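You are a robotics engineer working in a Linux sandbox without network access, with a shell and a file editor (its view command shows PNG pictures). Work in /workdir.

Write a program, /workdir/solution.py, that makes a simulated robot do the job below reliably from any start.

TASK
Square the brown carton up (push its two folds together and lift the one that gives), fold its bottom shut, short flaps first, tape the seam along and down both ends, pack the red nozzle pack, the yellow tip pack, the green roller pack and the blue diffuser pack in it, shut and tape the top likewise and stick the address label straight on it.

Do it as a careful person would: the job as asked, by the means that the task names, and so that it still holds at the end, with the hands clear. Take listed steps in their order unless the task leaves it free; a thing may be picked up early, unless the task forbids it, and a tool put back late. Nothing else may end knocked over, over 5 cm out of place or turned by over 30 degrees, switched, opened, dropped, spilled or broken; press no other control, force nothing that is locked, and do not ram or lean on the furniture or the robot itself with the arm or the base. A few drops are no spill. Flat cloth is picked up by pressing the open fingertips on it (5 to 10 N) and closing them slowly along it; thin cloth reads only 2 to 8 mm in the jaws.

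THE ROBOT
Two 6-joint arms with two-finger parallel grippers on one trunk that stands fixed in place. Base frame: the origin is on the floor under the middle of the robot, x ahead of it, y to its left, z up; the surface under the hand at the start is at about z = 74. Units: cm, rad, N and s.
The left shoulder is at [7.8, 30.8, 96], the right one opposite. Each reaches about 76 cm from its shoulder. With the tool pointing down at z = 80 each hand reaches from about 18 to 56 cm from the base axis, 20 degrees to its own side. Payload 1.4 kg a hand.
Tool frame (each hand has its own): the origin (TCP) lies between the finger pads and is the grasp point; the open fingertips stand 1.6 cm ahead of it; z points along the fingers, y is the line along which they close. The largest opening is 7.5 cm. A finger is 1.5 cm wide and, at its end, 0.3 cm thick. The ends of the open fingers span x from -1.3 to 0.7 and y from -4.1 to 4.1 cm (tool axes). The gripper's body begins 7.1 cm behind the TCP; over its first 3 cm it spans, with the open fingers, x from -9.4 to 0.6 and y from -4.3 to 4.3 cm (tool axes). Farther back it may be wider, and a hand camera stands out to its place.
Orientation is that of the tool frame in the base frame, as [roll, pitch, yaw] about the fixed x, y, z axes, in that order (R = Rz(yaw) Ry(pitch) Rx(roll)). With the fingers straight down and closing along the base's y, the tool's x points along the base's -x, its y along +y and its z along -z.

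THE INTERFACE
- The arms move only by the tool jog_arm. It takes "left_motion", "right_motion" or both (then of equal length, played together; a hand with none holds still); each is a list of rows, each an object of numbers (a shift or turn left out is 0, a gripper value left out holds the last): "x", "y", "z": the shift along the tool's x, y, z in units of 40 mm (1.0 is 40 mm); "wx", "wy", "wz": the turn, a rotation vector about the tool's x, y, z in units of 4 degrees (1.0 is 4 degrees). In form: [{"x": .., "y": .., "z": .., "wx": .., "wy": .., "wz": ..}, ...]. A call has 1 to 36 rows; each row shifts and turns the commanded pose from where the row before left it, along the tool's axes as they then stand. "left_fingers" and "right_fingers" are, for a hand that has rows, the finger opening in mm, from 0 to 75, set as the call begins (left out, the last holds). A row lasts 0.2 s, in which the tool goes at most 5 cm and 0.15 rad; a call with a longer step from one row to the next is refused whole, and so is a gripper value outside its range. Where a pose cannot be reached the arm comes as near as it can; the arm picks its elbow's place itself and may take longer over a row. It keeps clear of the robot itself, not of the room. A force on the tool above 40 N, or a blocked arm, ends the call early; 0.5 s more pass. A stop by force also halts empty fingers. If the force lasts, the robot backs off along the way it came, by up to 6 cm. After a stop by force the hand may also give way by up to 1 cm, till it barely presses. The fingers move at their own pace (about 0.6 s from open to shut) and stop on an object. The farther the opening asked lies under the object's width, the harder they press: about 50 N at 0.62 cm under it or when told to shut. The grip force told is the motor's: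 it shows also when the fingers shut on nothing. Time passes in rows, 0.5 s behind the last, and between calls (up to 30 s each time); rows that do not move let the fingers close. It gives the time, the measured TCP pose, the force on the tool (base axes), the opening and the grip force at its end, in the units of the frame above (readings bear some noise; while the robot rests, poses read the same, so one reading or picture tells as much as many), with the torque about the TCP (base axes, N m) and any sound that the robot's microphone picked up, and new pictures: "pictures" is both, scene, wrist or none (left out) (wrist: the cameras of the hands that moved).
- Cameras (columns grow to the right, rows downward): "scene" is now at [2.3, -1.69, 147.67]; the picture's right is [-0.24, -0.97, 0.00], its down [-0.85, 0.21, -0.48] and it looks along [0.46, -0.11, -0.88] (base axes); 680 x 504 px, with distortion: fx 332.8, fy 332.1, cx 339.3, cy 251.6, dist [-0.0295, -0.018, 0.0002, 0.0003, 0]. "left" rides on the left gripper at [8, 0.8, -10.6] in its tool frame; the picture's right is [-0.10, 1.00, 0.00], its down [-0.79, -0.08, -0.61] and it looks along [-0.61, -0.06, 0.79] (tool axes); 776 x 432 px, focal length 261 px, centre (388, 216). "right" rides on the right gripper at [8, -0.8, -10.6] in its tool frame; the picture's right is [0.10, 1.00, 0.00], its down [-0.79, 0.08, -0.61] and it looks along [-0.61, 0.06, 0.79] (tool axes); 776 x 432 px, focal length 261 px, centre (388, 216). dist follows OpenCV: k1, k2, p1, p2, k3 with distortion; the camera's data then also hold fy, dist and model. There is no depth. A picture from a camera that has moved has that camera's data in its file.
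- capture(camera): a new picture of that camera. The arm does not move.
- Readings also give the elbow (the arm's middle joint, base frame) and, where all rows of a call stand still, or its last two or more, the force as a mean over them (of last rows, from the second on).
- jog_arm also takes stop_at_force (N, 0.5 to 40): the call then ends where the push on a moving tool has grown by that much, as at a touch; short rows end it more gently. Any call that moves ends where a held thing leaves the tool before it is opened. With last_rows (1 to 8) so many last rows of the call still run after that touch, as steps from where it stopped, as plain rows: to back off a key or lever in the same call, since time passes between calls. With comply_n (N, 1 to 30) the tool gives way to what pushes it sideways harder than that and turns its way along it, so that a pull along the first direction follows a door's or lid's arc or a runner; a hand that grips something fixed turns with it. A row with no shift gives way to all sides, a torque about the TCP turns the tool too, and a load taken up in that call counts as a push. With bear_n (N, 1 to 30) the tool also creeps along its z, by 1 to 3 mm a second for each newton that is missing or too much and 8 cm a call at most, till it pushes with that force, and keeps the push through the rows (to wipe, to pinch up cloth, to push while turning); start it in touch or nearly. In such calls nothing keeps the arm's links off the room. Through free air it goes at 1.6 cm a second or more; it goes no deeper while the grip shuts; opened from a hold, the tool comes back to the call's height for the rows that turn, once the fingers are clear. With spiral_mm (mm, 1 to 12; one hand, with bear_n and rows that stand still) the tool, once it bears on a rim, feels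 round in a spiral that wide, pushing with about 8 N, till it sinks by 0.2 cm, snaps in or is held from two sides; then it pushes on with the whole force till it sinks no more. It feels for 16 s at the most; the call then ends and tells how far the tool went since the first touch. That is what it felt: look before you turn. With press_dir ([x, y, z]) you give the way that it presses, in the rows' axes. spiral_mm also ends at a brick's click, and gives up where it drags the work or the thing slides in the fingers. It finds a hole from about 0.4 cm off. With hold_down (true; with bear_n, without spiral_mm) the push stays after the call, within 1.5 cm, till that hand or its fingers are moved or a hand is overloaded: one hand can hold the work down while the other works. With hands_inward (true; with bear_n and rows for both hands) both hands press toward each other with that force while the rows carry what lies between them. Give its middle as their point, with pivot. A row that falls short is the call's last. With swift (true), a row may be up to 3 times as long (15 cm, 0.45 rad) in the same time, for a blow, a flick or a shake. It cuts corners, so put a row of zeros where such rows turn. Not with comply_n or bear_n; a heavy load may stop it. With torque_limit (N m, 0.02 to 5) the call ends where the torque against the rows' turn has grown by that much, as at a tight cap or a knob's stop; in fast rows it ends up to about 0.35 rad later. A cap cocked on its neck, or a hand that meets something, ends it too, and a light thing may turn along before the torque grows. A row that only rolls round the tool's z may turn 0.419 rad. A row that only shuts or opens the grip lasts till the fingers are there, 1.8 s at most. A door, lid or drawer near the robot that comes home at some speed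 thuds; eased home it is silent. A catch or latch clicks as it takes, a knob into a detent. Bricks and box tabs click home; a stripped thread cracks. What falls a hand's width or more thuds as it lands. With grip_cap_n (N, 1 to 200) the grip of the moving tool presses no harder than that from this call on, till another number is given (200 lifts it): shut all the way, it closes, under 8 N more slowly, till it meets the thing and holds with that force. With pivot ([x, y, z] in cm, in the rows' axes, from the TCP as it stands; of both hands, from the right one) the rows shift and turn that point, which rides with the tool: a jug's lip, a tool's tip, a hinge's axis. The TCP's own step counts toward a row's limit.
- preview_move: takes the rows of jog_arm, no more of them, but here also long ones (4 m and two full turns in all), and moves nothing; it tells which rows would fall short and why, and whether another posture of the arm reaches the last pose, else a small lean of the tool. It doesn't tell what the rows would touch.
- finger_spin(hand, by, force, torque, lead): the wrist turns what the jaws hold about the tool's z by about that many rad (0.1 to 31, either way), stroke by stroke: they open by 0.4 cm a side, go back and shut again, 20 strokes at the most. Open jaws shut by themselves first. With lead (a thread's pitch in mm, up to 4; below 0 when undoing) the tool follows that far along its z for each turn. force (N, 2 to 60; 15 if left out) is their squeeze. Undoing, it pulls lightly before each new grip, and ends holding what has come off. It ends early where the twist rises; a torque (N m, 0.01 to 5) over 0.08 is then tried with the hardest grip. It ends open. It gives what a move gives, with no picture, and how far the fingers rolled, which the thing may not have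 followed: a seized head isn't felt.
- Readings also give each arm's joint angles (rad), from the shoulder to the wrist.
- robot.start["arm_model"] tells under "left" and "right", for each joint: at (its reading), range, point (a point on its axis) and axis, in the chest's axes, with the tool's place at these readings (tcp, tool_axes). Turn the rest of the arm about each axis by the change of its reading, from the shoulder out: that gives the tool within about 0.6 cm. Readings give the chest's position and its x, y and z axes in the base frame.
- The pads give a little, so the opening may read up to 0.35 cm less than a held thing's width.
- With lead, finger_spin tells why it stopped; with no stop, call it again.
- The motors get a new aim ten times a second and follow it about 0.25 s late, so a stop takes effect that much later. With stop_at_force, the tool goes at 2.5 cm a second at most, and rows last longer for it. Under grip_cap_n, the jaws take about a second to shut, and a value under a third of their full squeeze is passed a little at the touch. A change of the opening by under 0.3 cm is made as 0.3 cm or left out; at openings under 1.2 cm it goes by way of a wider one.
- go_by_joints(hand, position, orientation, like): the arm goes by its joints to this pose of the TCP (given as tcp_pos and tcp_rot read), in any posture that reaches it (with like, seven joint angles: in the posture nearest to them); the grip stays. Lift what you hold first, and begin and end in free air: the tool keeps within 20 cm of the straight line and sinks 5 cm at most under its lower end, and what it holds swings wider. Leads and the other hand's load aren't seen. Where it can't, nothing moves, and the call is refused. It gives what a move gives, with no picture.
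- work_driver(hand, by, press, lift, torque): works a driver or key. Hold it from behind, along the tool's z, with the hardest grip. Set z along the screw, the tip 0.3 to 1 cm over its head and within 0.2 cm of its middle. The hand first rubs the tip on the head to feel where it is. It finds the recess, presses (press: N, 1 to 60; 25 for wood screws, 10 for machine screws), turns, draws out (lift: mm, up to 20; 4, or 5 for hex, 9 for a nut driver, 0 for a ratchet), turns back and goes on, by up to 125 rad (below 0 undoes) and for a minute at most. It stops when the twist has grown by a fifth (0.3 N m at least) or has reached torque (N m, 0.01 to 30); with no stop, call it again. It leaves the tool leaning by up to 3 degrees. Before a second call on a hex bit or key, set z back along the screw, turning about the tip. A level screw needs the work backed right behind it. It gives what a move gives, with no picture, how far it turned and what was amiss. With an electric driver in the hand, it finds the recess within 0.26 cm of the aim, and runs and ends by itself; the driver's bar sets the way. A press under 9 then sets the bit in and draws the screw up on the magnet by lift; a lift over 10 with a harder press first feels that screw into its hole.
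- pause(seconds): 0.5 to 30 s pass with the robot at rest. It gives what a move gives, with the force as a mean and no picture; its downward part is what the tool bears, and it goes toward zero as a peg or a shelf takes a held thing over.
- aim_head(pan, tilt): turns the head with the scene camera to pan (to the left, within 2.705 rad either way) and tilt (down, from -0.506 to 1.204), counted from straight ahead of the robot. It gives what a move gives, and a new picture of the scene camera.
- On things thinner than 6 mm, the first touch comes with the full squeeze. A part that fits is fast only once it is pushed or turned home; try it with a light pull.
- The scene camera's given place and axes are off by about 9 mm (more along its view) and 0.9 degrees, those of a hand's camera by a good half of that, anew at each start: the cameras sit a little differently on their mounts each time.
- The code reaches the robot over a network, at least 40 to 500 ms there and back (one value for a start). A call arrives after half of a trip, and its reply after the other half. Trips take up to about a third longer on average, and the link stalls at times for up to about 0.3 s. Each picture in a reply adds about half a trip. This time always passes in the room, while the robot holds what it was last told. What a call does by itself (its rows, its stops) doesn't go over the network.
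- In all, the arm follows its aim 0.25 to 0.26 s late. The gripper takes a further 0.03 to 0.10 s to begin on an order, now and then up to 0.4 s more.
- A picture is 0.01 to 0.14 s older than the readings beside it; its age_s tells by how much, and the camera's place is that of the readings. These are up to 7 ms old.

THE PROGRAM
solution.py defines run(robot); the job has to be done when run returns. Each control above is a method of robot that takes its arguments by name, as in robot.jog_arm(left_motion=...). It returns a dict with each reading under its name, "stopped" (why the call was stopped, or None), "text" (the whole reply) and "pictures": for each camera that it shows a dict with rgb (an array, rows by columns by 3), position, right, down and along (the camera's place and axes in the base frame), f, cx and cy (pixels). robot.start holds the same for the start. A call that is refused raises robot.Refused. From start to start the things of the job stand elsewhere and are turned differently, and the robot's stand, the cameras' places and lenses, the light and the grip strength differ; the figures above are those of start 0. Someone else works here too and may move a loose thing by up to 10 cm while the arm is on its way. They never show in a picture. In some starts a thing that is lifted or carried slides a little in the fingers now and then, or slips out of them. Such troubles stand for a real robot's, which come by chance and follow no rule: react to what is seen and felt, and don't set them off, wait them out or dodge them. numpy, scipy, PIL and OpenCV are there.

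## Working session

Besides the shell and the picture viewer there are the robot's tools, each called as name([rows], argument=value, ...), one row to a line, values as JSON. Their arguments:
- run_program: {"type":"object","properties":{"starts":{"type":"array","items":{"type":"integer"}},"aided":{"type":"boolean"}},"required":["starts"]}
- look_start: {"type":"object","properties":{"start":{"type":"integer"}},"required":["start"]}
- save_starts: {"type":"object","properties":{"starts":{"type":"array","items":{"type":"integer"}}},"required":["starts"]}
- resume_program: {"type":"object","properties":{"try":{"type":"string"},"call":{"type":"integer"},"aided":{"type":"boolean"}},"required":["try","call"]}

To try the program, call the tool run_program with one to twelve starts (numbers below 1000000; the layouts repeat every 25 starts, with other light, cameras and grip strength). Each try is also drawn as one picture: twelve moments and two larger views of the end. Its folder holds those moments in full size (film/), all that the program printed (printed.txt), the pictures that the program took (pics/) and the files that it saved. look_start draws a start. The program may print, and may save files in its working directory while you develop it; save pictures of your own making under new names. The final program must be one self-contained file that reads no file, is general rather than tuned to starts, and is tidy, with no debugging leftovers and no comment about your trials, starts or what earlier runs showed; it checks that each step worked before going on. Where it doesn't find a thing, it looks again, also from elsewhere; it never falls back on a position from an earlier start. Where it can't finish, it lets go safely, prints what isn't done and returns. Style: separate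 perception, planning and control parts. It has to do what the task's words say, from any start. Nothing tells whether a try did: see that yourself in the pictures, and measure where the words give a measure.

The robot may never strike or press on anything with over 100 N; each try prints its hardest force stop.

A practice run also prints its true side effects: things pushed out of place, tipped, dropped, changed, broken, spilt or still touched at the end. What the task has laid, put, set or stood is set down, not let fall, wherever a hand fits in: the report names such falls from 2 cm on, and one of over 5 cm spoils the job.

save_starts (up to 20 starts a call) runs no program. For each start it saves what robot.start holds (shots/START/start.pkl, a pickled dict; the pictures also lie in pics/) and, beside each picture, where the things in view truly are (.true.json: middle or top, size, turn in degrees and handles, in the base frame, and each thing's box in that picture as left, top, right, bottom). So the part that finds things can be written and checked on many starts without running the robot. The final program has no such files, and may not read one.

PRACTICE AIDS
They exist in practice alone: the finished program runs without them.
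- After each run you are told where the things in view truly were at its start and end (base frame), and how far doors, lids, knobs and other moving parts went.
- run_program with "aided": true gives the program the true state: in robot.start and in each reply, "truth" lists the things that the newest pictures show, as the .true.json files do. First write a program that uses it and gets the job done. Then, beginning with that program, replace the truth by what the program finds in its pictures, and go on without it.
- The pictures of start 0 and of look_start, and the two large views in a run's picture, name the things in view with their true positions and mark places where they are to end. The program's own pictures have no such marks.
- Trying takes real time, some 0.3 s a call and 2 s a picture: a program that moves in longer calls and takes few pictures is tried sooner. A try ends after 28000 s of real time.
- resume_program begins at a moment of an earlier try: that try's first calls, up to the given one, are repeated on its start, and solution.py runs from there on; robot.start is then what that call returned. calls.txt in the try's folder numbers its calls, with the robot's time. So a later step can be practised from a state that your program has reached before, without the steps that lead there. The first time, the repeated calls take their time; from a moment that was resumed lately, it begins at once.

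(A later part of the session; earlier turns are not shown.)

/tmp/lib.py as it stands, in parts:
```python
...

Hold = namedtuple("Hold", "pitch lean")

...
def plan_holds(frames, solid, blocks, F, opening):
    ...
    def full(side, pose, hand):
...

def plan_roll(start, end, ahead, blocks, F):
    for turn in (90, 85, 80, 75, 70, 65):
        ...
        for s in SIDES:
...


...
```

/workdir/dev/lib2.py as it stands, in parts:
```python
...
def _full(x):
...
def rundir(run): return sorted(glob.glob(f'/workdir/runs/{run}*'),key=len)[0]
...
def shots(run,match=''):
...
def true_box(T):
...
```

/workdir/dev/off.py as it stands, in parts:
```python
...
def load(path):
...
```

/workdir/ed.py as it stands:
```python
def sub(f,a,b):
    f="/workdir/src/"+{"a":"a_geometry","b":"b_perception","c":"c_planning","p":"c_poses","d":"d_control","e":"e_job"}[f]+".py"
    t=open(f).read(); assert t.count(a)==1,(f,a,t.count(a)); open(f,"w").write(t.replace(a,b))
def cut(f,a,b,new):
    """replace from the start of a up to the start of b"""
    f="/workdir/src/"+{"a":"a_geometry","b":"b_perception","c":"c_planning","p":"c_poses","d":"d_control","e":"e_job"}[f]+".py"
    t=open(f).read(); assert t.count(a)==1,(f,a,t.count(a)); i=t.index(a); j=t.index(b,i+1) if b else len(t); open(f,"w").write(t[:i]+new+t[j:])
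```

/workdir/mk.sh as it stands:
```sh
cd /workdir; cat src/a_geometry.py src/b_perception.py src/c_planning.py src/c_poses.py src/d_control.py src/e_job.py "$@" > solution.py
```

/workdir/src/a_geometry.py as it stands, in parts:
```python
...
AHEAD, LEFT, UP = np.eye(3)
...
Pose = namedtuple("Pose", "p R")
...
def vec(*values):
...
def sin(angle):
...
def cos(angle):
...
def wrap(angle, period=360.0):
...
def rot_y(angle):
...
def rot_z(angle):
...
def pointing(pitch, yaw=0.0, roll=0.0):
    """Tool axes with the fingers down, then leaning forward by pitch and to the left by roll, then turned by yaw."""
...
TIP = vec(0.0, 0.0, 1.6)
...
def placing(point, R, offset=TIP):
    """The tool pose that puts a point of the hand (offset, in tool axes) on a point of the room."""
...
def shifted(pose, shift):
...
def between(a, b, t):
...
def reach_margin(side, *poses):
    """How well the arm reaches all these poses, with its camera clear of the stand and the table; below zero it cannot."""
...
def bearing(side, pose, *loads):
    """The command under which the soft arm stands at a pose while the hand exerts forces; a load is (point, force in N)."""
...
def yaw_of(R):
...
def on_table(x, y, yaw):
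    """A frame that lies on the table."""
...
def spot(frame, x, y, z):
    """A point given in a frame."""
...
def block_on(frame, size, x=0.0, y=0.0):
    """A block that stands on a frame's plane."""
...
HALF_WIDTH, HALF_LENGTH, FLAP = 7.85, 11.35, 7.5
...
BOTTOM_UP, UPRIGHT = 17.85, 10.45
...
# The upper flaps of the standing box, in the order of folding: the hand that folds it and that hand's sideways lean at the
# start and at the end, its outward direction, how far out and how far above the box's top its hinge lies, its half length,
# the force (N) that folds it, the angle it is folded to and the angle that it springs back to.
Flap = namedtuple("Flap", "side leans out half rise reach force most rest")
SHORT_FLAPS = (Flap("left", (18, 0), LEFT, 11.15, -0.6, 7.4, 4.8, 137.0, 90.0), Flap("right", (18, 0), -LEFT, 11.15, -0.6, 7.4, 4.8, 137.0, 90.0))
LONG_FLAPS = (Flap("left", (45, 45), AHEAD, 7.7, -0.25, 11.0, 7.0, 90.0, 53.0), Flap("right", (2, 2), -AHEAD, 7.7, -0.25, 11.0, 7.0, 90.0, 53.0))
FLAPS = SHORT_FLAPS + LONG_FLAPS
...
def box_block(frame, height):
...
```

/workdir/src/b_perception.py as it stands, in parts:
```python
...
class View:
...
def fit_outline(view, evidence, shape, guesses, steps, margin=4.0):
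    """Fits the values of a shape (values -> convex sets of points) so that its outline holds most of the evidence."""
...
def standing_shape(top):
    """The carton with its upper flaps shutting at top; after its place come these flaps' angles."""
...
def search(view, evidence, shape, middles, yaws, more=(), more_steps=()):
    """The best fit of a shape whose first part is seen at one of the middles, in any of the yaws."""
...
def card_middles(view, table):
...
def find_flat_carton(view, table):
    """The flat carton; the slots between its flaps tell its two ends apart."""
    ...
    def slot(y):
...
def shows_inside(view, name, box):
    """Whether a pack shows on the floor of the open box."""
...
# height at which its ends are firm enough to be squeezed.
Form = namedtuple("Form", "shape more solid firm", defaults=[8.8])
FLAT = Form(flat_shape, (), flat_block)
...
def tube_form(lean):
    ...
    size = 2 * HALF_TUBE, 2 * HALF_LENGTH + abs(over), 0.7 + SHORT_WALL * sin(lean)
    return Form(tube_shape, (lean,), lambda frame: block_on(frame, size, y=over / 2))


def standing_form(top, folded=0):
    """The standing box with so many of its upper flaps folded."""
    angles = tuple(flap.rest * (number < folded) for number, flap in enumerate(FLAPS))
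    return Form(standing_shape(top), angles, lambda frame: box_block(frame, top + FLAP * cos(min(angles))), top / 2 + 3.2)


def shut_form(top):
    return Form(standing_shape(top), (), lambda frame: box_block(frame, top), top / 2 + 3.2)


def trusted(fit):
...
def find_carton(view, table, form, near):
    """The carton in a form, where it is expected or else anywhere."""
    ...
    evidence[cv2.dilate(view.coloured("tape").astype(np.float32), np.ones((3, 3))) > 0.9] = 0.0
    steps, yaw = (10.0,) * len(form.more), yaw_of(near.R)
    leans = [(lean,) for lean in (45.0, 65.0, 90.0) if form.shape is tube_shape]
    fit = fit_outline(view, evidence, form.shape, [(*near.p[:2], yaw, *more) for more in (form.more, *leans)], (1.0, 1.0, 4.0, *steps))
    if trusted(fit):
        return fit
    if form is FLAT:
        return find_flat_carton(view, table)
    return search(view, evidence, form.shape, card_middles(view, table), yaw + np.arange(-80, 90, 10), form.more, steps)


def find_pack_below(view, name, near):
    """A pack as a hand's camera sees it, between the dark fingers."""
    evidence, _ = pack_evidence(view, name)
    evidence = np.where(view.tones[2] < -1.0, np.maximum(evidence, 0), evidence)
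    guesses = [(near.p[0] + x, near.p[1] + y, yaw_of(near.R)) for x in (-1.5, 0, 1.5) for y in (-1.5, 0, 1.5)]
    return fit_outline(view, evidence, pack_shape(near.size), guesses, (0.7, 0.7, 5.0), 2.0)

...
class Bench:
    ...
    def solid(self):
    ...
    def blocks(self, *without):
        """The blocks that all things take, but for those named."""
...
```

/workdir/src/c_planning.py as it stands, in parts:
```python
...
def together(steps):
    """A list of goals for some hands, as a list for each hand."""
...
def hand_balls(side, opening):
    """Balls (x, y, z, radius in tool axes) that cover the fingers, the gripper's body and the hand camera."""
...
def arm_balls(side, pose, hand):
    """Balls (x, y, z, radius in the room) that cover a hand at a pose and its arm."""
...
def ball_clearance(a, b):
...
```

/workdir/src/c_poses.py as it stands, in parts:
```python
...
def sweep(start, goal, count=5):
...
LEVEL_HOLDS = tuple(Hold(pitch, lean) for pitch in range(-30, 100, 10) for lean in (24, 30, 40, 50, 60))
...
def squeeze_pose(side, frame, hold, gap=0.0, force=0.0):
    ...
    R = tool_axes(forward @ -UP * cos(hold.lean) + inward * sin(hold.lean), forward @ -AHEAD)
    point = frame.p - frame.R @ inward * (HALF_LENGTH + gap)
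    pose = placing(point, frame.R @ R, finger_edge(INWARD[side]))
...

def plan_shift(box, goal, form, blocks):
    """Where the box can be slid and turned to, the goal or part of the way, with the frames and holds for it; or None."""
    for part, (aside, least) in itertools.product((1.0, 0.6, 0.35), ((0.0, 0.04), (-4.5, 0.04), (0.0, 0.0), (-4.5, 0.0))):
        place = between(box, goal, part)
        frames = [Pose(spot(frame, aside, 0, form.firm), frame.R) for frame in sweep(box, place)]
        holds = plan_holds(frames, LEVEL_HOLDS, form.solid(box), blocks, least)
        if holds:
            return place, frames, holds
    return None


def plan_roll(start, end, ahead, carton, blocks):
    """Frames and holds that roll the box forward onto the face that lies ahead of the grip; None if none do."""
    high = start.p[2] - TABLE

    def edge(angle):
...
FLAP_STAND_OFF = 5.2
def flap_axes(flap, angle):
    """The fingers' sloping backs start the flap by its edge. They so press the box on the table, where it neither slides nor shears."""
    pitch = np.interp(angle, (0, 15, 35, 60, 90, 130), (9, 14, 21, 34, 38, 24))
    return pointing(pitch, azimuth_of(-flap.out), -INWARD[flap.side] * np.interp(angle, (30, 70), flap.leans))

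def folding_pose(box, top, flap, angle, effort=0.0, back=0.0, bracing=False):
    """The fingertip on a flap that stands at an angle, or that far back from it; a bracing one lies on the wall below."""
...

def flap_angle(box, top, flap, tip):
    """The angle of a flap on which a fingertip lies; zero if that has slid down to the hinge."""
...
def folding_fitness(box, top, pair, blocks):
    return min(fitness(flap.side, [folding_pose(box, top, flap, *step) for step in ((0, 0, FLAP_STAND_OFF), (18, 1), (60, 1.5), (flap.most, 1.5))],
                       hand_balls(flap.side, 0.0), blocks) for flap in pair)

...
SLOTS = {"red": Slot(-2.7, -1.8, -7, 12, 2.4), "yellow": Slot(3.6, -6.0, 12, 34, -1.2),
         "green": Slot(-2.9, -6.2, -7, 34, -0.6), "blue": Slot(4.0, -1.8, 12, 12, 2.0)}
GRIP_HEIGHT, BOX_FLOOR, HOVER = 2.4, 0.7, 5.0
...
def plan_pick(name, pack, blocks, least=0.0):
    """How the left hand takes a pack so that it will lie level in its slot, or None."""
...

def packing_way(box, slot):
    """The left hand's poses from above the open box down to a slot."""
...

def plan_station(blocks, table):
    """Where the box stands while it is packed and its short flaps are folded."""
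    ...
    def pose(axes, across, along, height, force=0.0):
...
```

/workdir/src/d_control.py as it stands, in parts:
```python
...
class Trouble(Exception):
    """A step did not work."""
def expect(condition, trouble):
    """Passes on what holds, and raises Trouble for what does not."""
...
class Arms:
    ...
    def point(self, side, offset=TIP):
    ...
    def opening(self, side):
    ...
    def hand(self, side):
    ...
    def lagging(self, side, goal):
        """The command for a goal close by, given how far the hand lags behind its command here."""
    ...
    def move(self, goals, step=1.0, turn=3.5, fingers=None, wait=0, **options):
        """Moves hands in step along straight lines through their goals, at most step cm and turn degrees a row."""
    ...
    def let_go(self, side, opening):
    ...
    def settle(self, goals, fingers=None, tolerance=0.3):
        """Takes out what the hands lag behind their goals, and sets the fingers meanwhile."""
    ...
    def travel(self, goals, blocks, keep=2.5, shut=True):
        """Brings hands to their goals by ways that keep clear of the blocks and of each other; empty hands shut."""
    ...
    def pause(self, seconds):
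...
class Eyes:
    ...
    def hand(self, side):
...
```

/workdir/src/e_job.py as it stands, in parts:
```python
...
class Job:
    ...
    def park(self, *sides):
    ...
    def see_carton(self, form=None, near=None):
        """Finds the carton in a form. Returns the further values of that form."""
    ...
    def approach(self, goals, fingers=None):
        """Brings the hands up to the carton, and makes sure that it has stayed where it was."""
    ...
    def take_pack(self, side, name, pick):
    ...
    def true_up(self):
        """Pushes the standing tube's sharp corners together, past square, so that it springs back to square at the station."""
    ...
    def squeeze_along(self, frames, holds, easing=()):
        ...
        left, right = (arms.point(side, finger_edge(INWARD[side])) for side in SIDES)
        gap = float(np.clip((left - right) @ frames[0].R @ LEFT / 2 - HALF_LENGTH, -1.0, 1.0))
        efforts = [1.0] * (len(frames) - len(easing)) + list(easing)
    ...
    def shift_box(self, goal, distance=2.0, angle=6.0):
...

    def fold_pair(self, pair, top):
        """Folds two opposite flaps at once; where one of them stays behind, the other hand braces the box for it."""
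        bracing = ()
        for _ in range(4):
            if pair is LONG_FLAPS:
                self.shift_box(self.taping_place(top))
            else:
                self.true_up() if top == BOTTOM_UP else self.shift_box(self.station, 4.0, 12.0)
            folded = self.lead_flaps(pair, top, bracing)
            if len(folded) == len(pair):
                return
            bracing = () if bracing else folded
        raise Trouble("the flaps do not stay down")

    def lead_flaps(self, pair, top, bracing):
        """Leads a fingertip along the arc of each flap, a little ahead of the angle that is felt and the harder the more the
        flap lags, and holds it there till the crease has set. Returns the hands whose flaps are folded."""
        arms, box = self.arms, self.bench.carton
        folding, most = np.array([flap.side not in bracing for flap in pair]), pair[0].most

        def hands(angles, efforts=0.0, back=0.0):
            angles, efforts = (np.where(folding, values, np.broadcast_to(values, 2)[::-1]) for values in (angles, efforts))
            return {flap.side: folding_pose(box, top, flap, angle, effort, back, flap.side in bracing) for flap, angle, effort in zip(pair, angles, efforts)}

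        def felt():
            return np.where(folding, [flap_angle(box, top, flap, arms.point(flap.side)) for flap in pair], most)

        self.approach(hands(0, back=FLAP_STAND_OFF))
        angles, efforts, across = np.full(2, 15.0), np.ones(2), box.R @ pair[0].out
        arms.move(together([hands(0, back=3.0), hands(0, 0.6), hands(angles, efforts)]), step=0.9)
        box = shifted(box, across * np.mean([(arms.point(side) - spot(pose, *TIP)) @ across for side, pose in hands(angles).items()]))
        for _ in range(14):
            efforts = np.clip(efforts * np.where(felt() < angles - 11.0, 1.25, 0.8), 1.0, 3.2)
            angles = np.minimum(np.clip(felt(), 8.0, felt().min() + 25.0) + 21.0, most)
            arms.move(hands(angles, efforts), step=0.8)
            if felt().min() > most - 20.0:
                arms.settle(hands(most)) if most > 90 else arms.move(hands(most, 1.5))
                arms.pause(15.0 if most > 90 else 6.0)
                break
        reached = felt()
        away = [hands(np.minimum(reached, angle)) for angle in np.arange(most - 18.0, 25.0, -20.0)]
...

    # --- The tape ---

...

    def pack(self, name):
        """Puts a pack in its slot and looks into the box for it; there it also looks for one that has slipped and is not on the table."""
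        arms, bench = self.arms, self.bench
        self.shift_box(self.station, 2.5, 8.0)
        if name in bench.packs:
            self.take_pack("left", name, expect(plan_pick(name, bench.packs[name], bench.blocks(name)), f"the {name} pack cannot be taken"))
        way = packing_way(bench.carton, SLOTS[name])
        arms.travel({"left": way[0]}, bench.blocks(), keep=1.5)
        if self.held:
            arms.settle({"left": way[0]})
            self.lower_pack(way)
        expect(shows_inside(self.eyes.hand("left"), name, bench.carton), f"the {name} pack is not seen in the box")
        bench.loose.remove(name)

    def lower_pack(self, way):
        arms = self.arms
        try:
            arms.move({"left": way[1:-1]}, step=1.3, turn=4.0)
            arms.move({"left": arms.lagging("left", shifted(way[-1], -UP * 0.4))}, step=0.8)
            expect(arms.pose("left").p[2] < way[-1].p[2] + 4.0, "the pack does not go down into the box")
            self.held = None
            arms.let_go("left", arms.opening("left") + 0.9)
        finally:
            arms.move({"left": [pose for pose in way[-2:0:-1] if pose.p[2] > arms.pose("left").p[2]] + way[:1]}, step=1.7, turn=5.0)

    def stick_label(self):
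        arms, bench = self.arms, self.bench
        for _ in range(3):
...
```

```bash
cd /workdir; cp -r src src_bak7; cat > /tmp/e1.py <<'E'
from ed import sub,cut
sub('b','Form = namedtuple("Form", "shape more solid firm", defaults=[8.8])','Form = namedtuple("Form", "shape more solid firm others", defaults=[8.8, ()])')
sub('b','return Form(tube_shape, (lean,), lambda frame: block_on(frame, size, y=over / 2))','return Form(tube_shape, (lean,), lambda frame: block_on(frame, size, y=over / 2), others=((45.0,), (65.0,), (90.0,)))')
cut('b','def standing_form','def shut_form','''def standing_form(top, folded=0):
    """The standing box with so many of its upper flaps folded."""
    rests = np.array([flap.rest for flap in FLAPS])
    angles, stages = rests * (np.arange(4) < folded), np.vstack([np.tri(5, 4, -1), (0, 1, 0, 0), (1, 1, 0, 1)])
    return Form(standing_shape(top), tuple(angles), lambda frame: box_block(frame, top + FLAP * cos(min(angles))), top / 2 + 3.2, tuple(rests * stages))


''')
cut('b','    steps, yaw = (10.0,) * len(form.more)','def find_pack_below','''    steps, yaw = (10.0,) * len(form.more), yaw_of(near.R)

    def fitted(place, *choices):
        return fit_outline(view, evidence, form.shape, [(*place, *more) for more in choices], (1.0, 1.0, 4.0, *steps))

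    fit = fitted((*near.p[:2], yaw), form.more, *form.others)
    if not trusted(fit) and form is FLAT:
        return find_flat_carton(view, table)
    if fit.misfit > 0.03:
        anywhere = search(view, evidence, form.shape, card_middles(view, table), yaw + np.arange(-80, 90, 10), form.more, steps)
        fit = anywhere if not trusted(fit) or trusted(anywhere) and anywhere.misfit < 0.5 * fit.misfit else fit
    return fitted(fit.values[:3], *form.others) if form.others else fit


''')
E
PYTHONPATH=/workdir python3 /tmp/e1.py; ./mk.sh; sed -n 243,259p src/b_perception.py; cat > dev/t_flaps.py <<'E'
from lib2 import *
import time
np.set_printoptions(precision=1,suppress=True)
for run in sys.argv[1:]:
    S=pickle.load(open(rundir(run)+'/states.pkl','rb')); b=_full(list(S.values())[-1][2][1]['bench']); table=b['table']
    near=None
    for n,ch,view,x,T in shots(run,'see_carton'):
        C=T['brown carton']
        ang={k:t['now'] for k,t in T.items() if 'now' in t and 'flap' in k}
        g=lambda w:[v for k,v in ang.items() if w in k and 'bottom' in k]
        if abs(C['centre'][2]-86.6)>0.6 or not g('left'): continue
        tb=true_box(T); true=[g(w)[0] for w in('left','right','back','front')]
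        if max(true)<30 or min(true[2:])>80: near=tb; continue
        folded=4 if 'lead_flaps' in ch and max(true[2:])>20 or max(true[2:])>20 else 2
        t=time.time(); f=find_carton(view,table,standing_form(BOTTOM_UP,folded),near or tb); near=on_table(*f.values[:3])
        print(run,n,ch[11:30],'err',f.values[:2]-tb.p[:2],'%.1f'%wrap(f.values[2]-yaw_of(tb.R)),f.values[3:].round(),'true',np.round(true),'m%.3f %.1fs'%(f.misfit,time.time()-t))
E
cd dev; python3 t_flaps.py 102_start0 102_start2 102_start7 102_start12 099_start2
```

```text
def search(view, evidence, shape, middles, yaws, more=(), more_steps=()):
    """The best fit of a shape whose first part is seen at one of the middles, in any of the yaws."""
    fits = []
    for middle in middles:
        guesses = []
        for yaw in yaws:
            centre = shape((0.0, 0.0, yaw, *more))[0].mean(axis=0)
            guesses.append((*(view.at_height(view.project(middle), centre[2]) - centre)[:2], yaw, *more))
        fits.append(fit_outline(view, evidence, shape, guesses, (1.0, 1.0, 5.0, *more_steps)))
    return min(fits, key=lambda fit: fit.misfit, default=Fit(None, 1.0, 0.0))


def card_middles(view, table):
    card = cv2.morphologyEx((view.coloured("card") > 0.5).astype(np.uint8), cv2.MORPH_CLOSE, np.ones((5, 5)))
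    return [p for p in view.patches(card, TABLE + 5.0, 250, 2500) if within(table, p, -5.0)][:2]

Traceback (most recent call last):
  File "/workdir/dev/t_flaps.py", line 5, in <module>
    S=pickle.load(open(rundir(run)+'/states.pkl','rb')); b=_full(list(S.values())[-1][2][1]['bench']); table=b['table']
                                                           ^^^^^
NameError: name '_full' is not defined
```

```bash
cd /workdir; cat > /tmp/e1.py <<'E'
from ed import sub,cut
cut('b','    if not trusted(fit) and form is FLAT:','def find_pack_below','''    if form is FLAT:
        return fit if trusted(fit) else find_flat_carton(view, table)
    if not trusted(fit) or fit.misfit > 0.025:
        anywhere = search(view, evidence, form.shape, card_middles(view, table), yaw + np.arange(-80, 90, 10), form.more, steps)
        fit = anywhere if not trusted(fit) or trusted(anywhere) and anywhere.misfit < 0.6 * fit.misfit else fit
    return fitted(fit.values[:3], *form.others) if form.others and trusted(fit) else fit


''')
E
PYTHONPATH=/workdir python3 /tmp/e1.py; ./mk.sh; cd dev; sed -i 's/^from lib2 import \*/from lib2 import *\nfrom lib2 import _full/' t_flaps.py; python3 t_flaps.py 102_start0 102_start2 102_start7 102_start12 099_start2
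```

```text
102_start0 92 ne<find<see_carton err [0.  0.3] 0.6 [93. 93. -5. -3.] true [88. 92. -6. -1.] m0.013 0.4s
102_start0 94 ne<find<see_carton err [0.  0.3] 0.9 [93. 93. -4. -2.] true [88. 92. -6. -1.] m0.020 0.5s
102_start0 98 ne<find<see_carton err [ 0.1 -0. ] 0.1 [91. 91. -5. -0.] true [88. 92. -6. -1.] m0.024 0.7s
102_start0 101 ne<find<see_carton err [ 0.1 -0.1] 0.8 [92. 91. -6. 54.] true [88. 92. -6. -1.] m0.020 0.5s
102_start0 109 ne<find<see_carton err [ 0.4 -0.3] 1.1 [89. 89. 52. 10.] true [90. 91. 50. 10.] m0.088 0.6s
102_start0 115 ne<find<see_carton err [ 0.4 -0.3] 1.1 [90. 90. 53. 10.] true [90. 91. 50. 10.] m0.021 0.3s
102_start0 120 ne<find<see_carton err [ 0.4 -0.3] 1.1 [90. 90. 53. 10.] true [90. 91. 50. 10.] m0.021 0.3s
102_start0 125 ne<find<see_carton err [ 0.4 -0.3] 1.1 [90. 90. 53. 10.] true [90. 91. 50. 10.] m0.021 0.3s
102_start2 104 ne<find<see_carton err [ 0.3 -0.1] -0.1 [93. 94. -3. -0.] true [93. 87. -5.  1.] m0.010 0.4s
102_start2 107 ne<find<see_carton err [ 0.3 -0.1] -0.4 [90. 91. -4.  0.] true [93. 87. -5.  1.] m0.015 0.5s
102_start2 111 ne<find<see_carton err [ 0.6 -0.3] -0.3 [90. 90. -4.  2.] true [93. 87. -5.  1.] m0.012 0.7s
102_start2 114 ne<find<see_carton err [ 0.8 -0.5] 0.0 [90. 90. -5. -0.] true [93. 87. -5.  1.] m0.014 0.5s
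102_start2 132 ne<find<see_carton err [ 0.5 -0.4] 0.6 [98. 98. 36. 57.] true [93. 89. 40. 53.] m0.027 0.6s
102_start2 137 ne<find<see_carton err [ 0.5 -0.4] 0.4 [98. 96. 36. 58.] true [93. 89. 40. 53.] m0.027 0.6s
102_start2 142 ne<find<see_carton err [ 0.5 -0.4] 0.4 [95. 93. 36. 58.] true [93. 89. 40. 53.] m0.027 0.6s
102_start7 99 ne<find<see_carton err [0.4 0.2] 0.1 [90. 91. -1. -1.] true [85. 89. -4.  1.] m0.013 0.4s
102_start7 102 ne<find<see_carton err [0.5 0.1] 1.2 [90. 92. -1. -1.] true [85. 89. -4.  1.] m0.020 0.4s
102_start7 106 ne<find<see_carton err [ 0.7 -0.2] 0.5 [91. 91. -2.  0.] true [85. 88. -4.  1.] m0.011 0.8s
102_start7 110 ne<find<see_carton err [ 0.8 -0.4] 1.0 [89. 92. -2.  1.] true [85. 88. -4.  1.] m0.016 0.4s
102_start7 118 ne<find<see_carton err [ 0.7 -0.4] 0.9 [90. 89. 58. 53.] true [88. 89. 53. 53.] m0.016 0.4s
102_start7 137 ne<find<see_carton err [ 0.6 -0.3] 0.5 [89. 87. 57. 59.] true [88. 89. 53. 53.] m0.024 0.4s
102_start7 144 ne<find<see_carton err [ 0.8 -0.2] -0.4 [90. 90. 54. 62.] true [88. 89. 53. 53.] m0.029 0.6s
102_start12 86 ne<find<see_carton err [0.2 0.3] 0.3 [90. 90.  1. -2.] true [81. 90. -1. -0.] m0.013 0.4s
102_start12 89 ne<find<see_carton err [0.2 0.3] 0.9 [90. 90.  1. -1.] true [81. 90. -1. -0.] m0.018 0.4s
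102_start12 93 ne<find<see_carton err [0.2 0.1] 0.6 [90. 91. -0. -1.] true [80. 90. -1. -0.] m0.013 0.6s
102_start12 97 ne<find<see_carton err [0.2 0.1] 1.1 [90. 90. -1. -0.] true [80. 90. -1. -0.] m0.010 0.4s
102_start12 109 ne<find<see_carton err [ 0.7 -0. ] -0.4 [85. 80. 38. 84.] true [83. 90. 26.  6.] m0.021 0.8s
102_start12 112 ne<find<see_carton err [ 0.6 -0.1] -0.4 [85. 85. 27. 87.] true [83. 90. 26.  6.] m0.024 0.5s
102_start12 117 ne<find<see_carton err [ 0.6 -0. ] -0.6 [84. 87. 27. 87.] true [83. 90. 26.  6.] m0.024 0.4s
102_start12 122 ne<find<see_carton err [ 0.7 -0. ] -0.5 [89. 89. 27. 87.] true [83. 90. 26.  6.] m0.024 0.6s
102_start12 127 ne<find<see_carton err [ 0.6 -0.1] -0.5 [86. 89. 27. 87.] true [83. 90. 26.  6.] m0.024 0.5s
099_start2 107 ne<find<see_carton err [ 0.2 -0.4] -1.0 [90. 90. -6. -0.] true [99. 94. -6. -1.] m0.013 0.5s
099_start2 110 ne<find<see_carton err [ 0.2 -0.5] -1.1 [90. 90. -6.  1.] true [99. 94. -6. -1.] m0.018 0.6s
099_start2 114 ne<find<see_carton err [ 0.6 -0.3] -0.1 [90. 91. -5. -1.] true [99. 90. -6. -1.] m0.012 0.8s
099_start2 118 ne<find<see_carton err [ 0.8 -0.6] 0.2 [90. 90. -6.  0.] true [99. 90. -6. -1.] m0.014 0.4s
099_start2 131 ne<find<see_carton err [ 0.7 -0.5] 0.2 [90. 90. 55. 53.] true [99. 90. 53. 53.] m0.020 0.3s
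```

```bash
cd /workdir; cat > /tmp/e1.py <<'E'
from ed import sub,cut
sub('a','''# start and at the end, its outward direction, how far out and how far above the box's top its hinge lies, its half length,
# the force (N) that folds it, the angle it is folded to and the angle that it springs back to.
Flap = namedtuple("Flap", "side leans out half rise reach force most rest")''','''# start and at the end, its outward direction, how far out and how far above the box's top its hinge lies, its half length,
# the force (N) that folds it, the angle it is folded to, the angle that it springs back to and the opening of the jaws.
# Two spread fingers on one long flap keep the box from spinning between the hands.
Flap = namedtuple("Flap", "side leans out half rise reach force most rest opening", defaults=[0.0])''')
sub('a','-0.6, 7.4, 4.8, 137.0, 90.0), Flap("right", (18, 0), -LEFT, 11.15, -0.6, 7.4, 4.8, 137.0, 90.0))','-0.6, 7.4, 4.8, 148.0, 90.0), Flap("right", (18, 0), -LEFT, 11.15, -0.6, 7.4, 4.8, 148.0, 90.0))')
sub('a','Flap("right", (2, 2), -AHEAD, 7.7, -0.25, 11.0, 7.0, 90.0, 53.0))','Flap("right", (0, 0), -AHEAD, 7.7, -0.25, 11.0, 7.0, 90.0, 53.0, 7.4))')
sub('b','Form = namedtuple("Form", "shape more solid firm others", defaults=[8.8, ()])','Form = namedtuple("Form", "shape more solid firm others standing", defaults=[8.8, (), False])')
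sub('b','top / 2 + 3.2, tuple(rests * stages))','top / 2 + 3.2, tuple(rests * stages), True)')
sub('b','lambda frame: box_block(frame, top), top / 2 + 3.2)','lambda frame: box_block(frame, top), top / 2 + 3.2, (), True)')
sub('p','Hold = namedtuple("Hold", "pitch lean")','Hold = namedtuple("Hold", "pitch lean half", defaults=[HALF_LENGTH])')
sub('p','point = frame.p - frame.R @ inward * (HALF_LENGTH + gap)','point = frame.p - frame.R @ inward * (hold.half + gap)')
cut('p','def plan_shift','def plan_roll','''def plan_shift(box, goal, form, blocks):
    """Where the box can be slid and turned to, the goal or part of the way, with the frames and holds for it; or None.
    A standing box is held by that pair of walls which faces the hands best."""
    for part, (aside, least) in itertools.product((1.0, 0.6, 0.35), ((0.0, 0.04), (-4.5, 0.04), (0.0, 0.0), (-4.5, 0.0))):
        place = between(box, goal, part)
        turns = sorted((0, -90, 90) if form.standing else (0,), key=lambda turn: abs(yaw_of(between(box, place, 0.5).R) + turn))
        for turn in turns[:2]:
            frames = [Pose(frame.p + frame.R @ rot_z(turn) @ vec(aside, 0, form.firm), frame.R @ rot_z(turn)) for frame in sweep(box, place)]
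            holds = plan_holds(frames, [hold._replace(half=HALF_WIDTH) if turn else hold for hold in LEVEL_HOLDS], form.solid(box), blocks, least)
            if holds:
                return place, frames, holds
    return None


''')
sub('e','float(np.clip((left - right) @ frames[0].R @ LEFT / 2 - HALF_LENGTH, -1.0, 1.0))','float(np.clip((left - right) @ frames[0].R @ LEFT / 2 - holds["left"].half, -1.0, 1.0))')
sub('p','(0, 15, 35, 60, 90, 130), (9, 14, 21, 34, 38, 24))','(0, 15, 35, 60, 90, 130, 148), (9, 14, 21, 34, 38, 24, 20))')
cut('p','def folding_pose','def flap_angle','''def folding_pose(box, top, flap, angle, effort=0.0, back=0.0):
    """The fingertip on a flap that stands at an angle, or that far back from it."""
    radius = np.interp(angle, (45, 90, 130), (5.9, min(flap.half - 2.4, 5.9), 6.2))
    tip = spot(box, *flap.out * (flap.half - radius * sin(angle) + back) + UP * (top + flap.rise + radius * cos(angle) + 0.25 * back))
    way = np.interp(angle, (35, 75, 90, 140), (28, 66, 88, 140))
    force = -flap.force * (min(effort, 1.5) * cos(way) * box.R @ flap.out + effort * sin(way) * UP)
    return bearing(flap.side, placing(tip, box.R @ flap_axes(flap, angle)), (tip, force))


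def helping_pose(box, top, flap, angle, effort=0.0, back=0.0):
    """The hand at a folded flap, while the opposite one is at an angle. It braces the wall under a short flap; a long
    one it holds down, since the opposite flap jams on a short one that has sprung up."""
    if flap.most == 90:
        return folding_pose(box, top, flap, np.interp(back, (0.0, 3.0, FLAP_STAND_OFF), (90, 75, 20)), 1.6 * (back == 0))
    tip = spot(box, *flap.out * (flap.half + 1.2 + back) + UP * (top + flap.rise - 2.0 + 0.25 * back))
    return bearing(flap.side, placing(tip, box.R @ flap_axes(flap, 60)), (tip, -flap.force * min(effort, 1.5) * cos(min(angle, 90)) * box.R @ flap.out))


''')
sub('p','hand_balls(flap.side, 0.0), blocks) for flap in pair)','hand_balls(flap.side, flap.opening), blocks) for flap in pair)')
cut('e','    def fold_pair','    # --- The tape ---','''    def fold_pair(self, pair, top):
        """Folds two opposite flaps at once; where one of them stays behind, the other hand helps with it."""
        folded = []
        for _ in range(4):
            if pair is LONG_FLAPS:
                self.shift_box(self.taping_place(top))
            else:
                self.true_up() if top == BOTTOM_UP else self.shift_box(self.station, 4.0, 12.0)
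            reached = self.lead_flaps(pair, top, folded)
            if pair is LONG_FLAPS:
                self.park()
                seen = self.see_carton(standing_form(top, len(FLAPS)))[2:]
                folded = [flap.side for flap, angle in zip(pair, seen) if abs(angle - flap.rest) < 17.0]
            else:
                seen = self.see_carton(standing_form(top, len(pair)))[:2]
                folded = [flap.side for flap, angle, felt in zip(pair, seen, reached) if angle > 55.0 and felt > 118.0]
            if len(folded) == len(pair):
                return
        raise Trouble("the flaps do not stay down")

    def lead_flaps(self, pair, top, helping):
        """Leads a fingertip along the arc of each flap, a little ahead of the angle that is felt and the harder the more the
        flap lags, and holds it there till the crease has set. Returns the angles that were reached."""
        arms, box = self.arms, self.bench.carton
        folding, most = np.array([flap.side not in helping for flap in pair]), pair[0].most

        def hands(angles, efforts=0.0, back=0.0):
            angles, efforts = (np.where(folding, values, np.broadcast_to(values, 2)[::-1]) for values in (angles, efforts))
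            return {flap.side: (helping_pose if flap.side in helping else folding_pose)(box, top, flap, angle, effort, back)
                    for flap, angle, effort in zip(pair, angles, efforts)}

        def felt():
            return np.where(folding, [flap_angle(box, top, flap, arms.point(flap.side)) for flap in pair], most)

        self.approach(hands(0, back=FLAP_STAND_OFF), {flap.side: flap.opening for flap in pair if flap.opening})
        angles, efforts, across = np.full(2, 15.0), np.ones(2), box.R @ pair[0].out
        arms.move(together([hands(0, back=3.0), hands(0, 0.6), hands(angles, efforts)]), step=0.9)
        if not helping:
            box = shifted(box, across * np.mean([(arms.point(side) - spot(pose, *TIP)) @ across for side, pose in hands(angles).items()]))
        for _ in range(14):
            efforts = np.clip(efforts * np.where(felt() < angles - 11.0, 1.25, 0.8), 1.0, 15.0 / pair[0].force)
            angles = np.minimum(np.clip(felt(), 8.0, felt().min() + 20.0) + 21.0, most)
            arms.move(hands(angles, efforts), step=0.8)
            if felt().min() > 0.8 * most:
                arms.move(hands(most, 1.0 if most > 90 else 1.5), step=0.8)
                if most > 90:
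                    arms.settle({side: pose for side, pose in hands(most).items() if side not in helping})
                arms.pause(15.0 if most > 90 else 6.0)
                break
        reached = felt()
        away = [hands(np.minimum(reached, angle)) for angle in np.arange(most - 18.0, 25.0, -20.0)]
        arms.move(together(away + [hands(np.minimum(reached, 15.0), back=FLAP_STAND_OFF)]), step=1.6, turn=5.0)
        return reached

''')
cut('p','def packing_way','def plan_station','''def packing_pose(box, across, along, height, lean, pitch):
    return Pose(spot(box, across, along, height), box.R @ rot_y(-lean) @ pointing(pitch, -90))


def packing_way(box, slot):
    """The left hand's poses from above the open box down to a slot."""
    low = BOX_FLOOR + GRIP_HEIGHT
    return [packing_pose(box, *place) for place in ((0, -5.6, 22.0, 6, 38), (0, -6.1, 11.5, 3, 36),
            (slot.across, slot.along - 0.2, low + 3.5, slot.lean, slot.pitch), (slot.across, slot.along, low, slot.lean, slot.pitch))]


def peering_pose(box):
    """The left hand's camera over the floor of the open box."""
    return packing_pose(box, 2.0, 2.0, 22.0, 18, 10)


''')
cut('e','    def pack(self, name):','    def stick_label','''    def pack(self, name):
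        """Puts a pack in its slot. For one that has slipped and is not on the table, the hand's camera looks into the box."""
        arms, bench = self.arms, self.bench
        self.shift_box(self.station, 2.5, 8.0)
        if name in bench.packs:
            self.take_pack("left", name, expect(plan_pick(name, bench.packs[name], bench.blocks(name)), f"the {name} pack cannot be taken"))
            self.lower_pack(packing_way(bench.carton, SLOTS[name]))
        else:
            arms.travel({"left": peering_pose(bench.carton)}, bench.blocks(), keep=1.5)
            expect(shows_inside(self.eyes.hand("left"), name, bench.carton), f"the {name} pack is not seen in the box")
        bench.loose.remove(name)

    def lower_pack(self, way):
        arms = self.arms
        arms.travel({"left": way[0]}, self.bench.blocks(), keep=1.5)
        arms.settle({"left": way[0]})
        try:
            arms.move({"left": way[1:-1]}, step=1.3, turn=4.0)
            arms.move({"left": arms.lagging("left", shifted(way[-1], -UP * 0.4))}, step=0.8)
            expect(arms.opening("left") > 2.0, "the pack has slipped")
            expect(arms.pose("left").p[2] < way[-1].p[2] + 4.0, "the pack does not go down into the box")
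            self.held = None
            arms.let_go("left", arms.opening("left") + 0.9)
        finally:
            arms.move({"left": [pose for pose in way[-2:0:-1] if pose.p[2] > arms.pose("left").p[2]] + way[:1]}, step=1.7, turn=5.0)

''')
E
PYTHONPATH=/workdir python3 /tmp/e1.py; ./mk.sh; python3 dev/names.py u; sed -n 136,173p src/e_job.py; cat > dev/t_help.py <<'E'
from lib import *
for top in (BOTTOM_UP,UPRIGHT):
  for box in (on_table(44,-7,57),on_table(47,-7,57),on_table(41,-8,62)):
    out=[]
    for k in (0,1):
        h,f=LONG_FLAPS[k],LONG_FLAPS[1-k]
        for a,e,b in ((0,0,5.2),(0,0,3),(0,0.6,0),(15,1,0),(36,2,0),(60,2,0),(90,1.5,0)):
            P={h.side:helping_pose(box,top,h,a,e,b),f.side:folding_pose(box,top,f,a,e,b)}
            B=[arm_balls(x.side,P[x.side],hand_balls(x.side,x.opening)) for x in (h,f)]
            out.append("%.1f/%.2f"%(ball_clearance(*B),min(reach_margin(s,p) for s,p in P.items())))
    print(top,box.p[:2],*out)
    out=[]
    for a,e,b in ((0,0,5.2),(0,0,3),(0,0.6,0),(15,1,0),(36,2,0),(60,2,0),(90,1.5,0)):
        P={f.side:folding_pose(box,top,f,a,e,b) for f in LONG_FLAPS}
        B=[arm_balls(x.side,P[x.side],hand_balls(x.side,x.opening)) for x in LONG_FLAPS]
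        out.append("%.1f/%.2f"%(ball_clearance(*B),min(reach_margin(s,p) for s,p in P.items())))
    print('   both',*out)
  for box in (on_table(38,-4,0),on_table(47,-4,0)):
    out=[]
    for a,e,b in ((90,1,0),(110,1,0),(130,1,0),(137,0,0),(148,1,0),(148,0,0)):
        P={f.side:folding_pose(box,top,f,a,e,b) for f in SHORT_FLAPS}
        B=[arm_balls(x.side,P[x.side],hand_balls(x.side,x.opening)) for x in SHORT_FLAPS]
        out.append("%.1f/%.2f"%(ball_clearance(*B),min(reach_margin(s,p) for s,p in P.items())))
    print('   short',*out,'peer %.2f'%reach_margin('left',peering_pose(box)))
import time
for form in (standing_form(BOTTOM_UP,2),standing_form(UPRIGHT,4)):
  for b,g in (((50.4,-2,65),(47,-7,56)),((44,-10.6,64),(44,-7,56)),((46.5,1.7,90),(47,-7,56)),((43,-4,0),(47,-7,60)),((47,-7,57),(43,-4,0)),((47,-7,95),(43,-4,0))):
    t=time.time(); r=plan_shift(on_table(*b),on_table(*g),form,[])
    print(b,g,r and (r[0].p[:2].round(1),round(yaw_of(r[0].R)),round(yaw_of(r[1][0].R)),r[2]),'%.1fs'%(time.time()-t))
E
cd dev; python3 t_help.py
```

```text
unused ['run']
    def see_pack_below(self, side, name):
        pack = self.bench.packs[name]
        fit = find_pack_below(self.eyes.hand(side), name, pack)
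        seen = on_table(*fit.values)
        expect(fit.misfit < 0.3 and alike(seen, pack, 2.5, 20.0), f"the {name} pack has moved")
        return seen

    def take_pack(self, side, name, pick):
        arms, bench = self.arms, self.bench
        pack = bench.packs[name]
        over = pick_pose(pack, pick, HOVER)
        arms.travel({other(side): PARKED[other(side)], side: over}, bench.blocks())
        arms.settle({side: over}, {side: FULL_OPENING})
        seen = self.see_pack_below(side, name)
        arms.move({side: [arms.lagging(side, pick_pose(seen, pick, height)) for height in (HOVER - 0.5, 0.0)]}, step=1.2)
        if arms.pose(side).p[2] > TABLE + GRIP_HEIGHT + 0.5:
            arms.move({side: shifted(arms.aim[side], UP * (TABLE + GRIP_HEIGHT - arms.pose(side).p[2]))})
        if arms.pose(side).p[2] < TABLE + GRIP_HEIGHT + 1.0:
            arms.grip(side, 0.0, 20.0)
        if not 2.2 < arms.opening(side) < 6.6:
            arms.let_go(side, FULL_OPENING)
            arms.move({side: shifted(arms.aim[side], UP * (HOVER + 1.0))}, step=1.5)
            raise Trouble(f"the {name} pack is not in the jaws")
        pick, (length, width, _) = pick._replace(skew=0), pack.size
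        hand, body = pick_pose(pack, pick), [spot(pack, end * (length - width) / 2, 0, width / 2) for end in (-1, 1)]
        arms.load[side] = np.array([np.r_[hand.R.T @ (point - hand.p), width / 2] for point in body])
        self.held = side, name, pick, bench.packs.pop(name)
        arms.move({side: shifted(arms.aim[side], UP * HOVER)}, step=1.5)

    def put_pack(self, place):
        arms, bench = self.arms, self.bench
        side, name, pick, _ = self.held
        arms.travel({side: pick_pose(place, pick, HOVER)}, bench.blocks(), keep=1.5)
        arms.move({side: [arms.lagging(side, pick_pose(place, pick, height)) for height in (1.0, -0.5)]})
        bench.packs[name], self.held = place, None
        arms.let_go(side, min(arms.opening(side) + 2.2, FULL_OPENING))
        arms.move({side: shifted(arms.aim[side], UP * (HOVER + 0.5))}, step=1.8)

17.85 [44. -7.] 4.4/0.21 4.8/0.21 6.7/0.29 5.6/0.44 3.9/0.53 3.6/0.53 4.3/0.53 4.9/0.34 3.9/0.51 3.3/0.57 1.5/0.57 2.5/0.58 4.0/0.54 6.0/0.52
   both 10.1/0.21 5.7/0.21 -0.2/0.29 0.6/0.44 0.1/0.58 2.4/0.54 4.1/0.52
17.85 [47. -7.] 4.4/0.17 4.8/0.16 6.7/0.22 5.4/0.37 3.7/0.49 3.3/0.49 4.1/0.49 4.9/0.28 3.9/0.48 3.2/0.54 1.3/0.54 2.4/0.54 3.7/0.51 5.8/0.49
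   both 10.1/0.17 5.7/0.16 -0.1/0.22 0.4/0.37 -0.2/0.54 2.1/0.51 3.9/0.49
17.85 [41. -8.] 4.4/0.22 4.8/0.23 6.8/0.32 6.1/0.46 4.5/0.67 4.2/0.68 4.8/0.68 4.9/0.37 3.9/0.64 3.2/0.70 1.6/0.71 2.6/0.71 4.4/0.69 6.5/0.67
   both 10.1/0.22 5.7/0.23 -0.2/0.32 0.5/0.46 0.9/0.67 2.7/0.69 4.5/0.67
   short 7.5/0.72 5.8/0.71 5.6/0.68 3.6/0.73 7.3/0.66 4.5/0.72 peer 0.47
   short 7.3/0.50 5.8/0.44 5.8/0.39 3.6/0.38 7.5/0.41 4.5/0.39 peer 0.02
10.45 [44. -7.] 4.4/0.50 4.8/0.50 7.0/0.33 6.0/0.33 4.6/0.33 4.1/0.33 4.8/0.33 4.9/0.47 3.9/0.51 3.7/0.57 2.0/0.57 2.7/0.58 4.6/0.54 6.5/0.36
   both 10.1/0.47 5.7/0.50 -0.1/0.57 0.8/0.57 0.4/0.58 3.0/0.54 4.6/0.36
10.45 [47. -7.] 4.4/0.46 4.8/0.46 7.0/0.30 5.9/0.30 4.3/0.30 3.9/0.30 4.7/0.30 4.9/0.44 3.9/0.48 3.5/0.54 1.7/0.54 2.6/0.54 4.4/0.51 6.3/0.33
   both 10.1/0.44 5.7/0.46 -0.1/0.52 0.7/0.54 0.1/0.54 2.7/0.51 4.5/0.33
10.45 [41. -8.] 4.4/0.51 4.8/0.52 7.2/0.36 6.5/0.36 5.1/0.36 4.7/0.36 5.3/0.36 4.9/0.60 3.9/0.64 3.5/0.70 2.1/0.71 2.7/0.71 4.9/0.63 7.0/0.39
   both 10.1/0.51 5.7/0.52 -0.1/0.61 0.7/0.71 1.1/0.71 3.2/0.63 5.0/0.39
   short 7.8/0.86 6.1/0.85 5.9/0.86 3.6/0.87 7.5/0.84 4.5/0.86 peer 0.47
   short 7.6/0.72 6.1/0.64 6.0/0.57 3.6/0.55 7.7/0.57 4.5/0.55 peer 0.02
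(50.4, -2, 65) (47, -7, 56) (array([47., -7.]), 56, -25, {'left': Hold(pitch=40, lean=40, half=7.85), 'right': Hold(pitch=-30, lean=40, half=7.85)}) 0.1s
(44, -10.6, 64) (44, -7, 56) (array([44., -7.]), 56, -26, {'left': Hold(pitch=30, lean=40, half=7.85), 'right': Hold(pitch=-30, lean=40, half=7.85)}) 0.1s
(46.5, 1.7, 90) (47, -7, 56) (array([47., -7.]), 56, 0, {'left': Hold(pitch=40, lean=40, half=7.85), 'right': Hold(pitch=-10, lean=40, half=7.85)}) 0.1s
(43, -4, 0) (47, -7, 60) (array([47., -7.]), 60, 0, {'left': Hold(pitch=-20, lean=40, half=11.35), 'right': Hold(pitch=70, lean=24, half=11.35)}) 0.1s
(47, -7, 57) (43, -4, 0) (array([43., -4.]), 0, 57, {'left': Hold(pitch=-20, lean=40, half=11.35), 'right': Hold(pitch=60, lean=24, half=11.35)}) 0.1s
(47, -7, 95) (43, -4, 0) (array([44.6, -5.2]), 38, 5, {'left': Hold(pitch=60, lean=40, half=7.85), 'right': Hold(pitch=0, lean=40, half=7.85)}) 0.8s
(50.4, -2, 65) (47, -7, 56) (array([47., -7.]), 56, -25, {'left': Hold(pitch=40, lean=40, half=7.85), 'right': Hold(pitch=-30, lean=40, half=7.85)}) 0.1s
(44, -10.6, 64) (44, -7, 56) (array([44., -7.]), 56, -26, {'left': Hold(pitch=30, lean=40, half=7.85), 'right': Hold(pitch=-30, lean=40, half=7.85)}) 0.1s
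(46.5, 1.7, 90) (47, -7, 56) (array([47., -7.]), 56, 0, {'left': Hold(pitch=40, lean=40, half=7.85), 'right': Hold(pitch=-10, lean=40, half=7.85)}) 0.1s
(43, -4, 0) (47, -7, 60) (array([47., -7.]), 60, 0, {'left': Hold(pitch=-20, lean=40, half=11.35), 'right': Hold(pitch=60, lean=24, half=11.35)}) 0.1s
(47, -7, 57) (43, -4, 0) (array([43., -4.]), 0, 57, {'left': Hold(pitch=-20, lean=40, half=11.35), 'right': Hold(pitch=60, lean=24, half=11.35)}) 0.1s
(47, -7, 95) (43, -4, 0) (array([44.6, -5.2]), 38, 5, {'left': Hold(pitch=60, lean=40, half=7.85), 'right': Hold(pitch=0, lean=40, half=7.85)}) 0.8s
```

```bash
cd /workdir; cd dev; timeout 200 python3 drysim.py 2 7 2>&1 | tail -4 | cut -c1-250; cd ..; ./mkdev.py
```

```text
2 OK 932s 324 calls 65 pics cpu 11 Lr(41,38,0) Lg(54,38,-180) Ly(54,28,-45) Lb(34,28,-90) drag(44,-5,-3) carry[29. -1. 90.][ 0.6  -0.74 -0.31] shift(44,-8,61) shift(42,-4,-4) roll roll shift(44,-8,61) shift(44,-24,-46)
7 OK 898s 312 calls 62 pics cpu 7 Ly(41,30,90) Lb(51,30,0) Lr(64,30,0) drag(41,-9,-3) carry[26. -5. 90.][ 0.62 -0.68 -0.41] shift(47,-9,57) shift(41,-4,-3) roll roll shift(47,-9,61)
```

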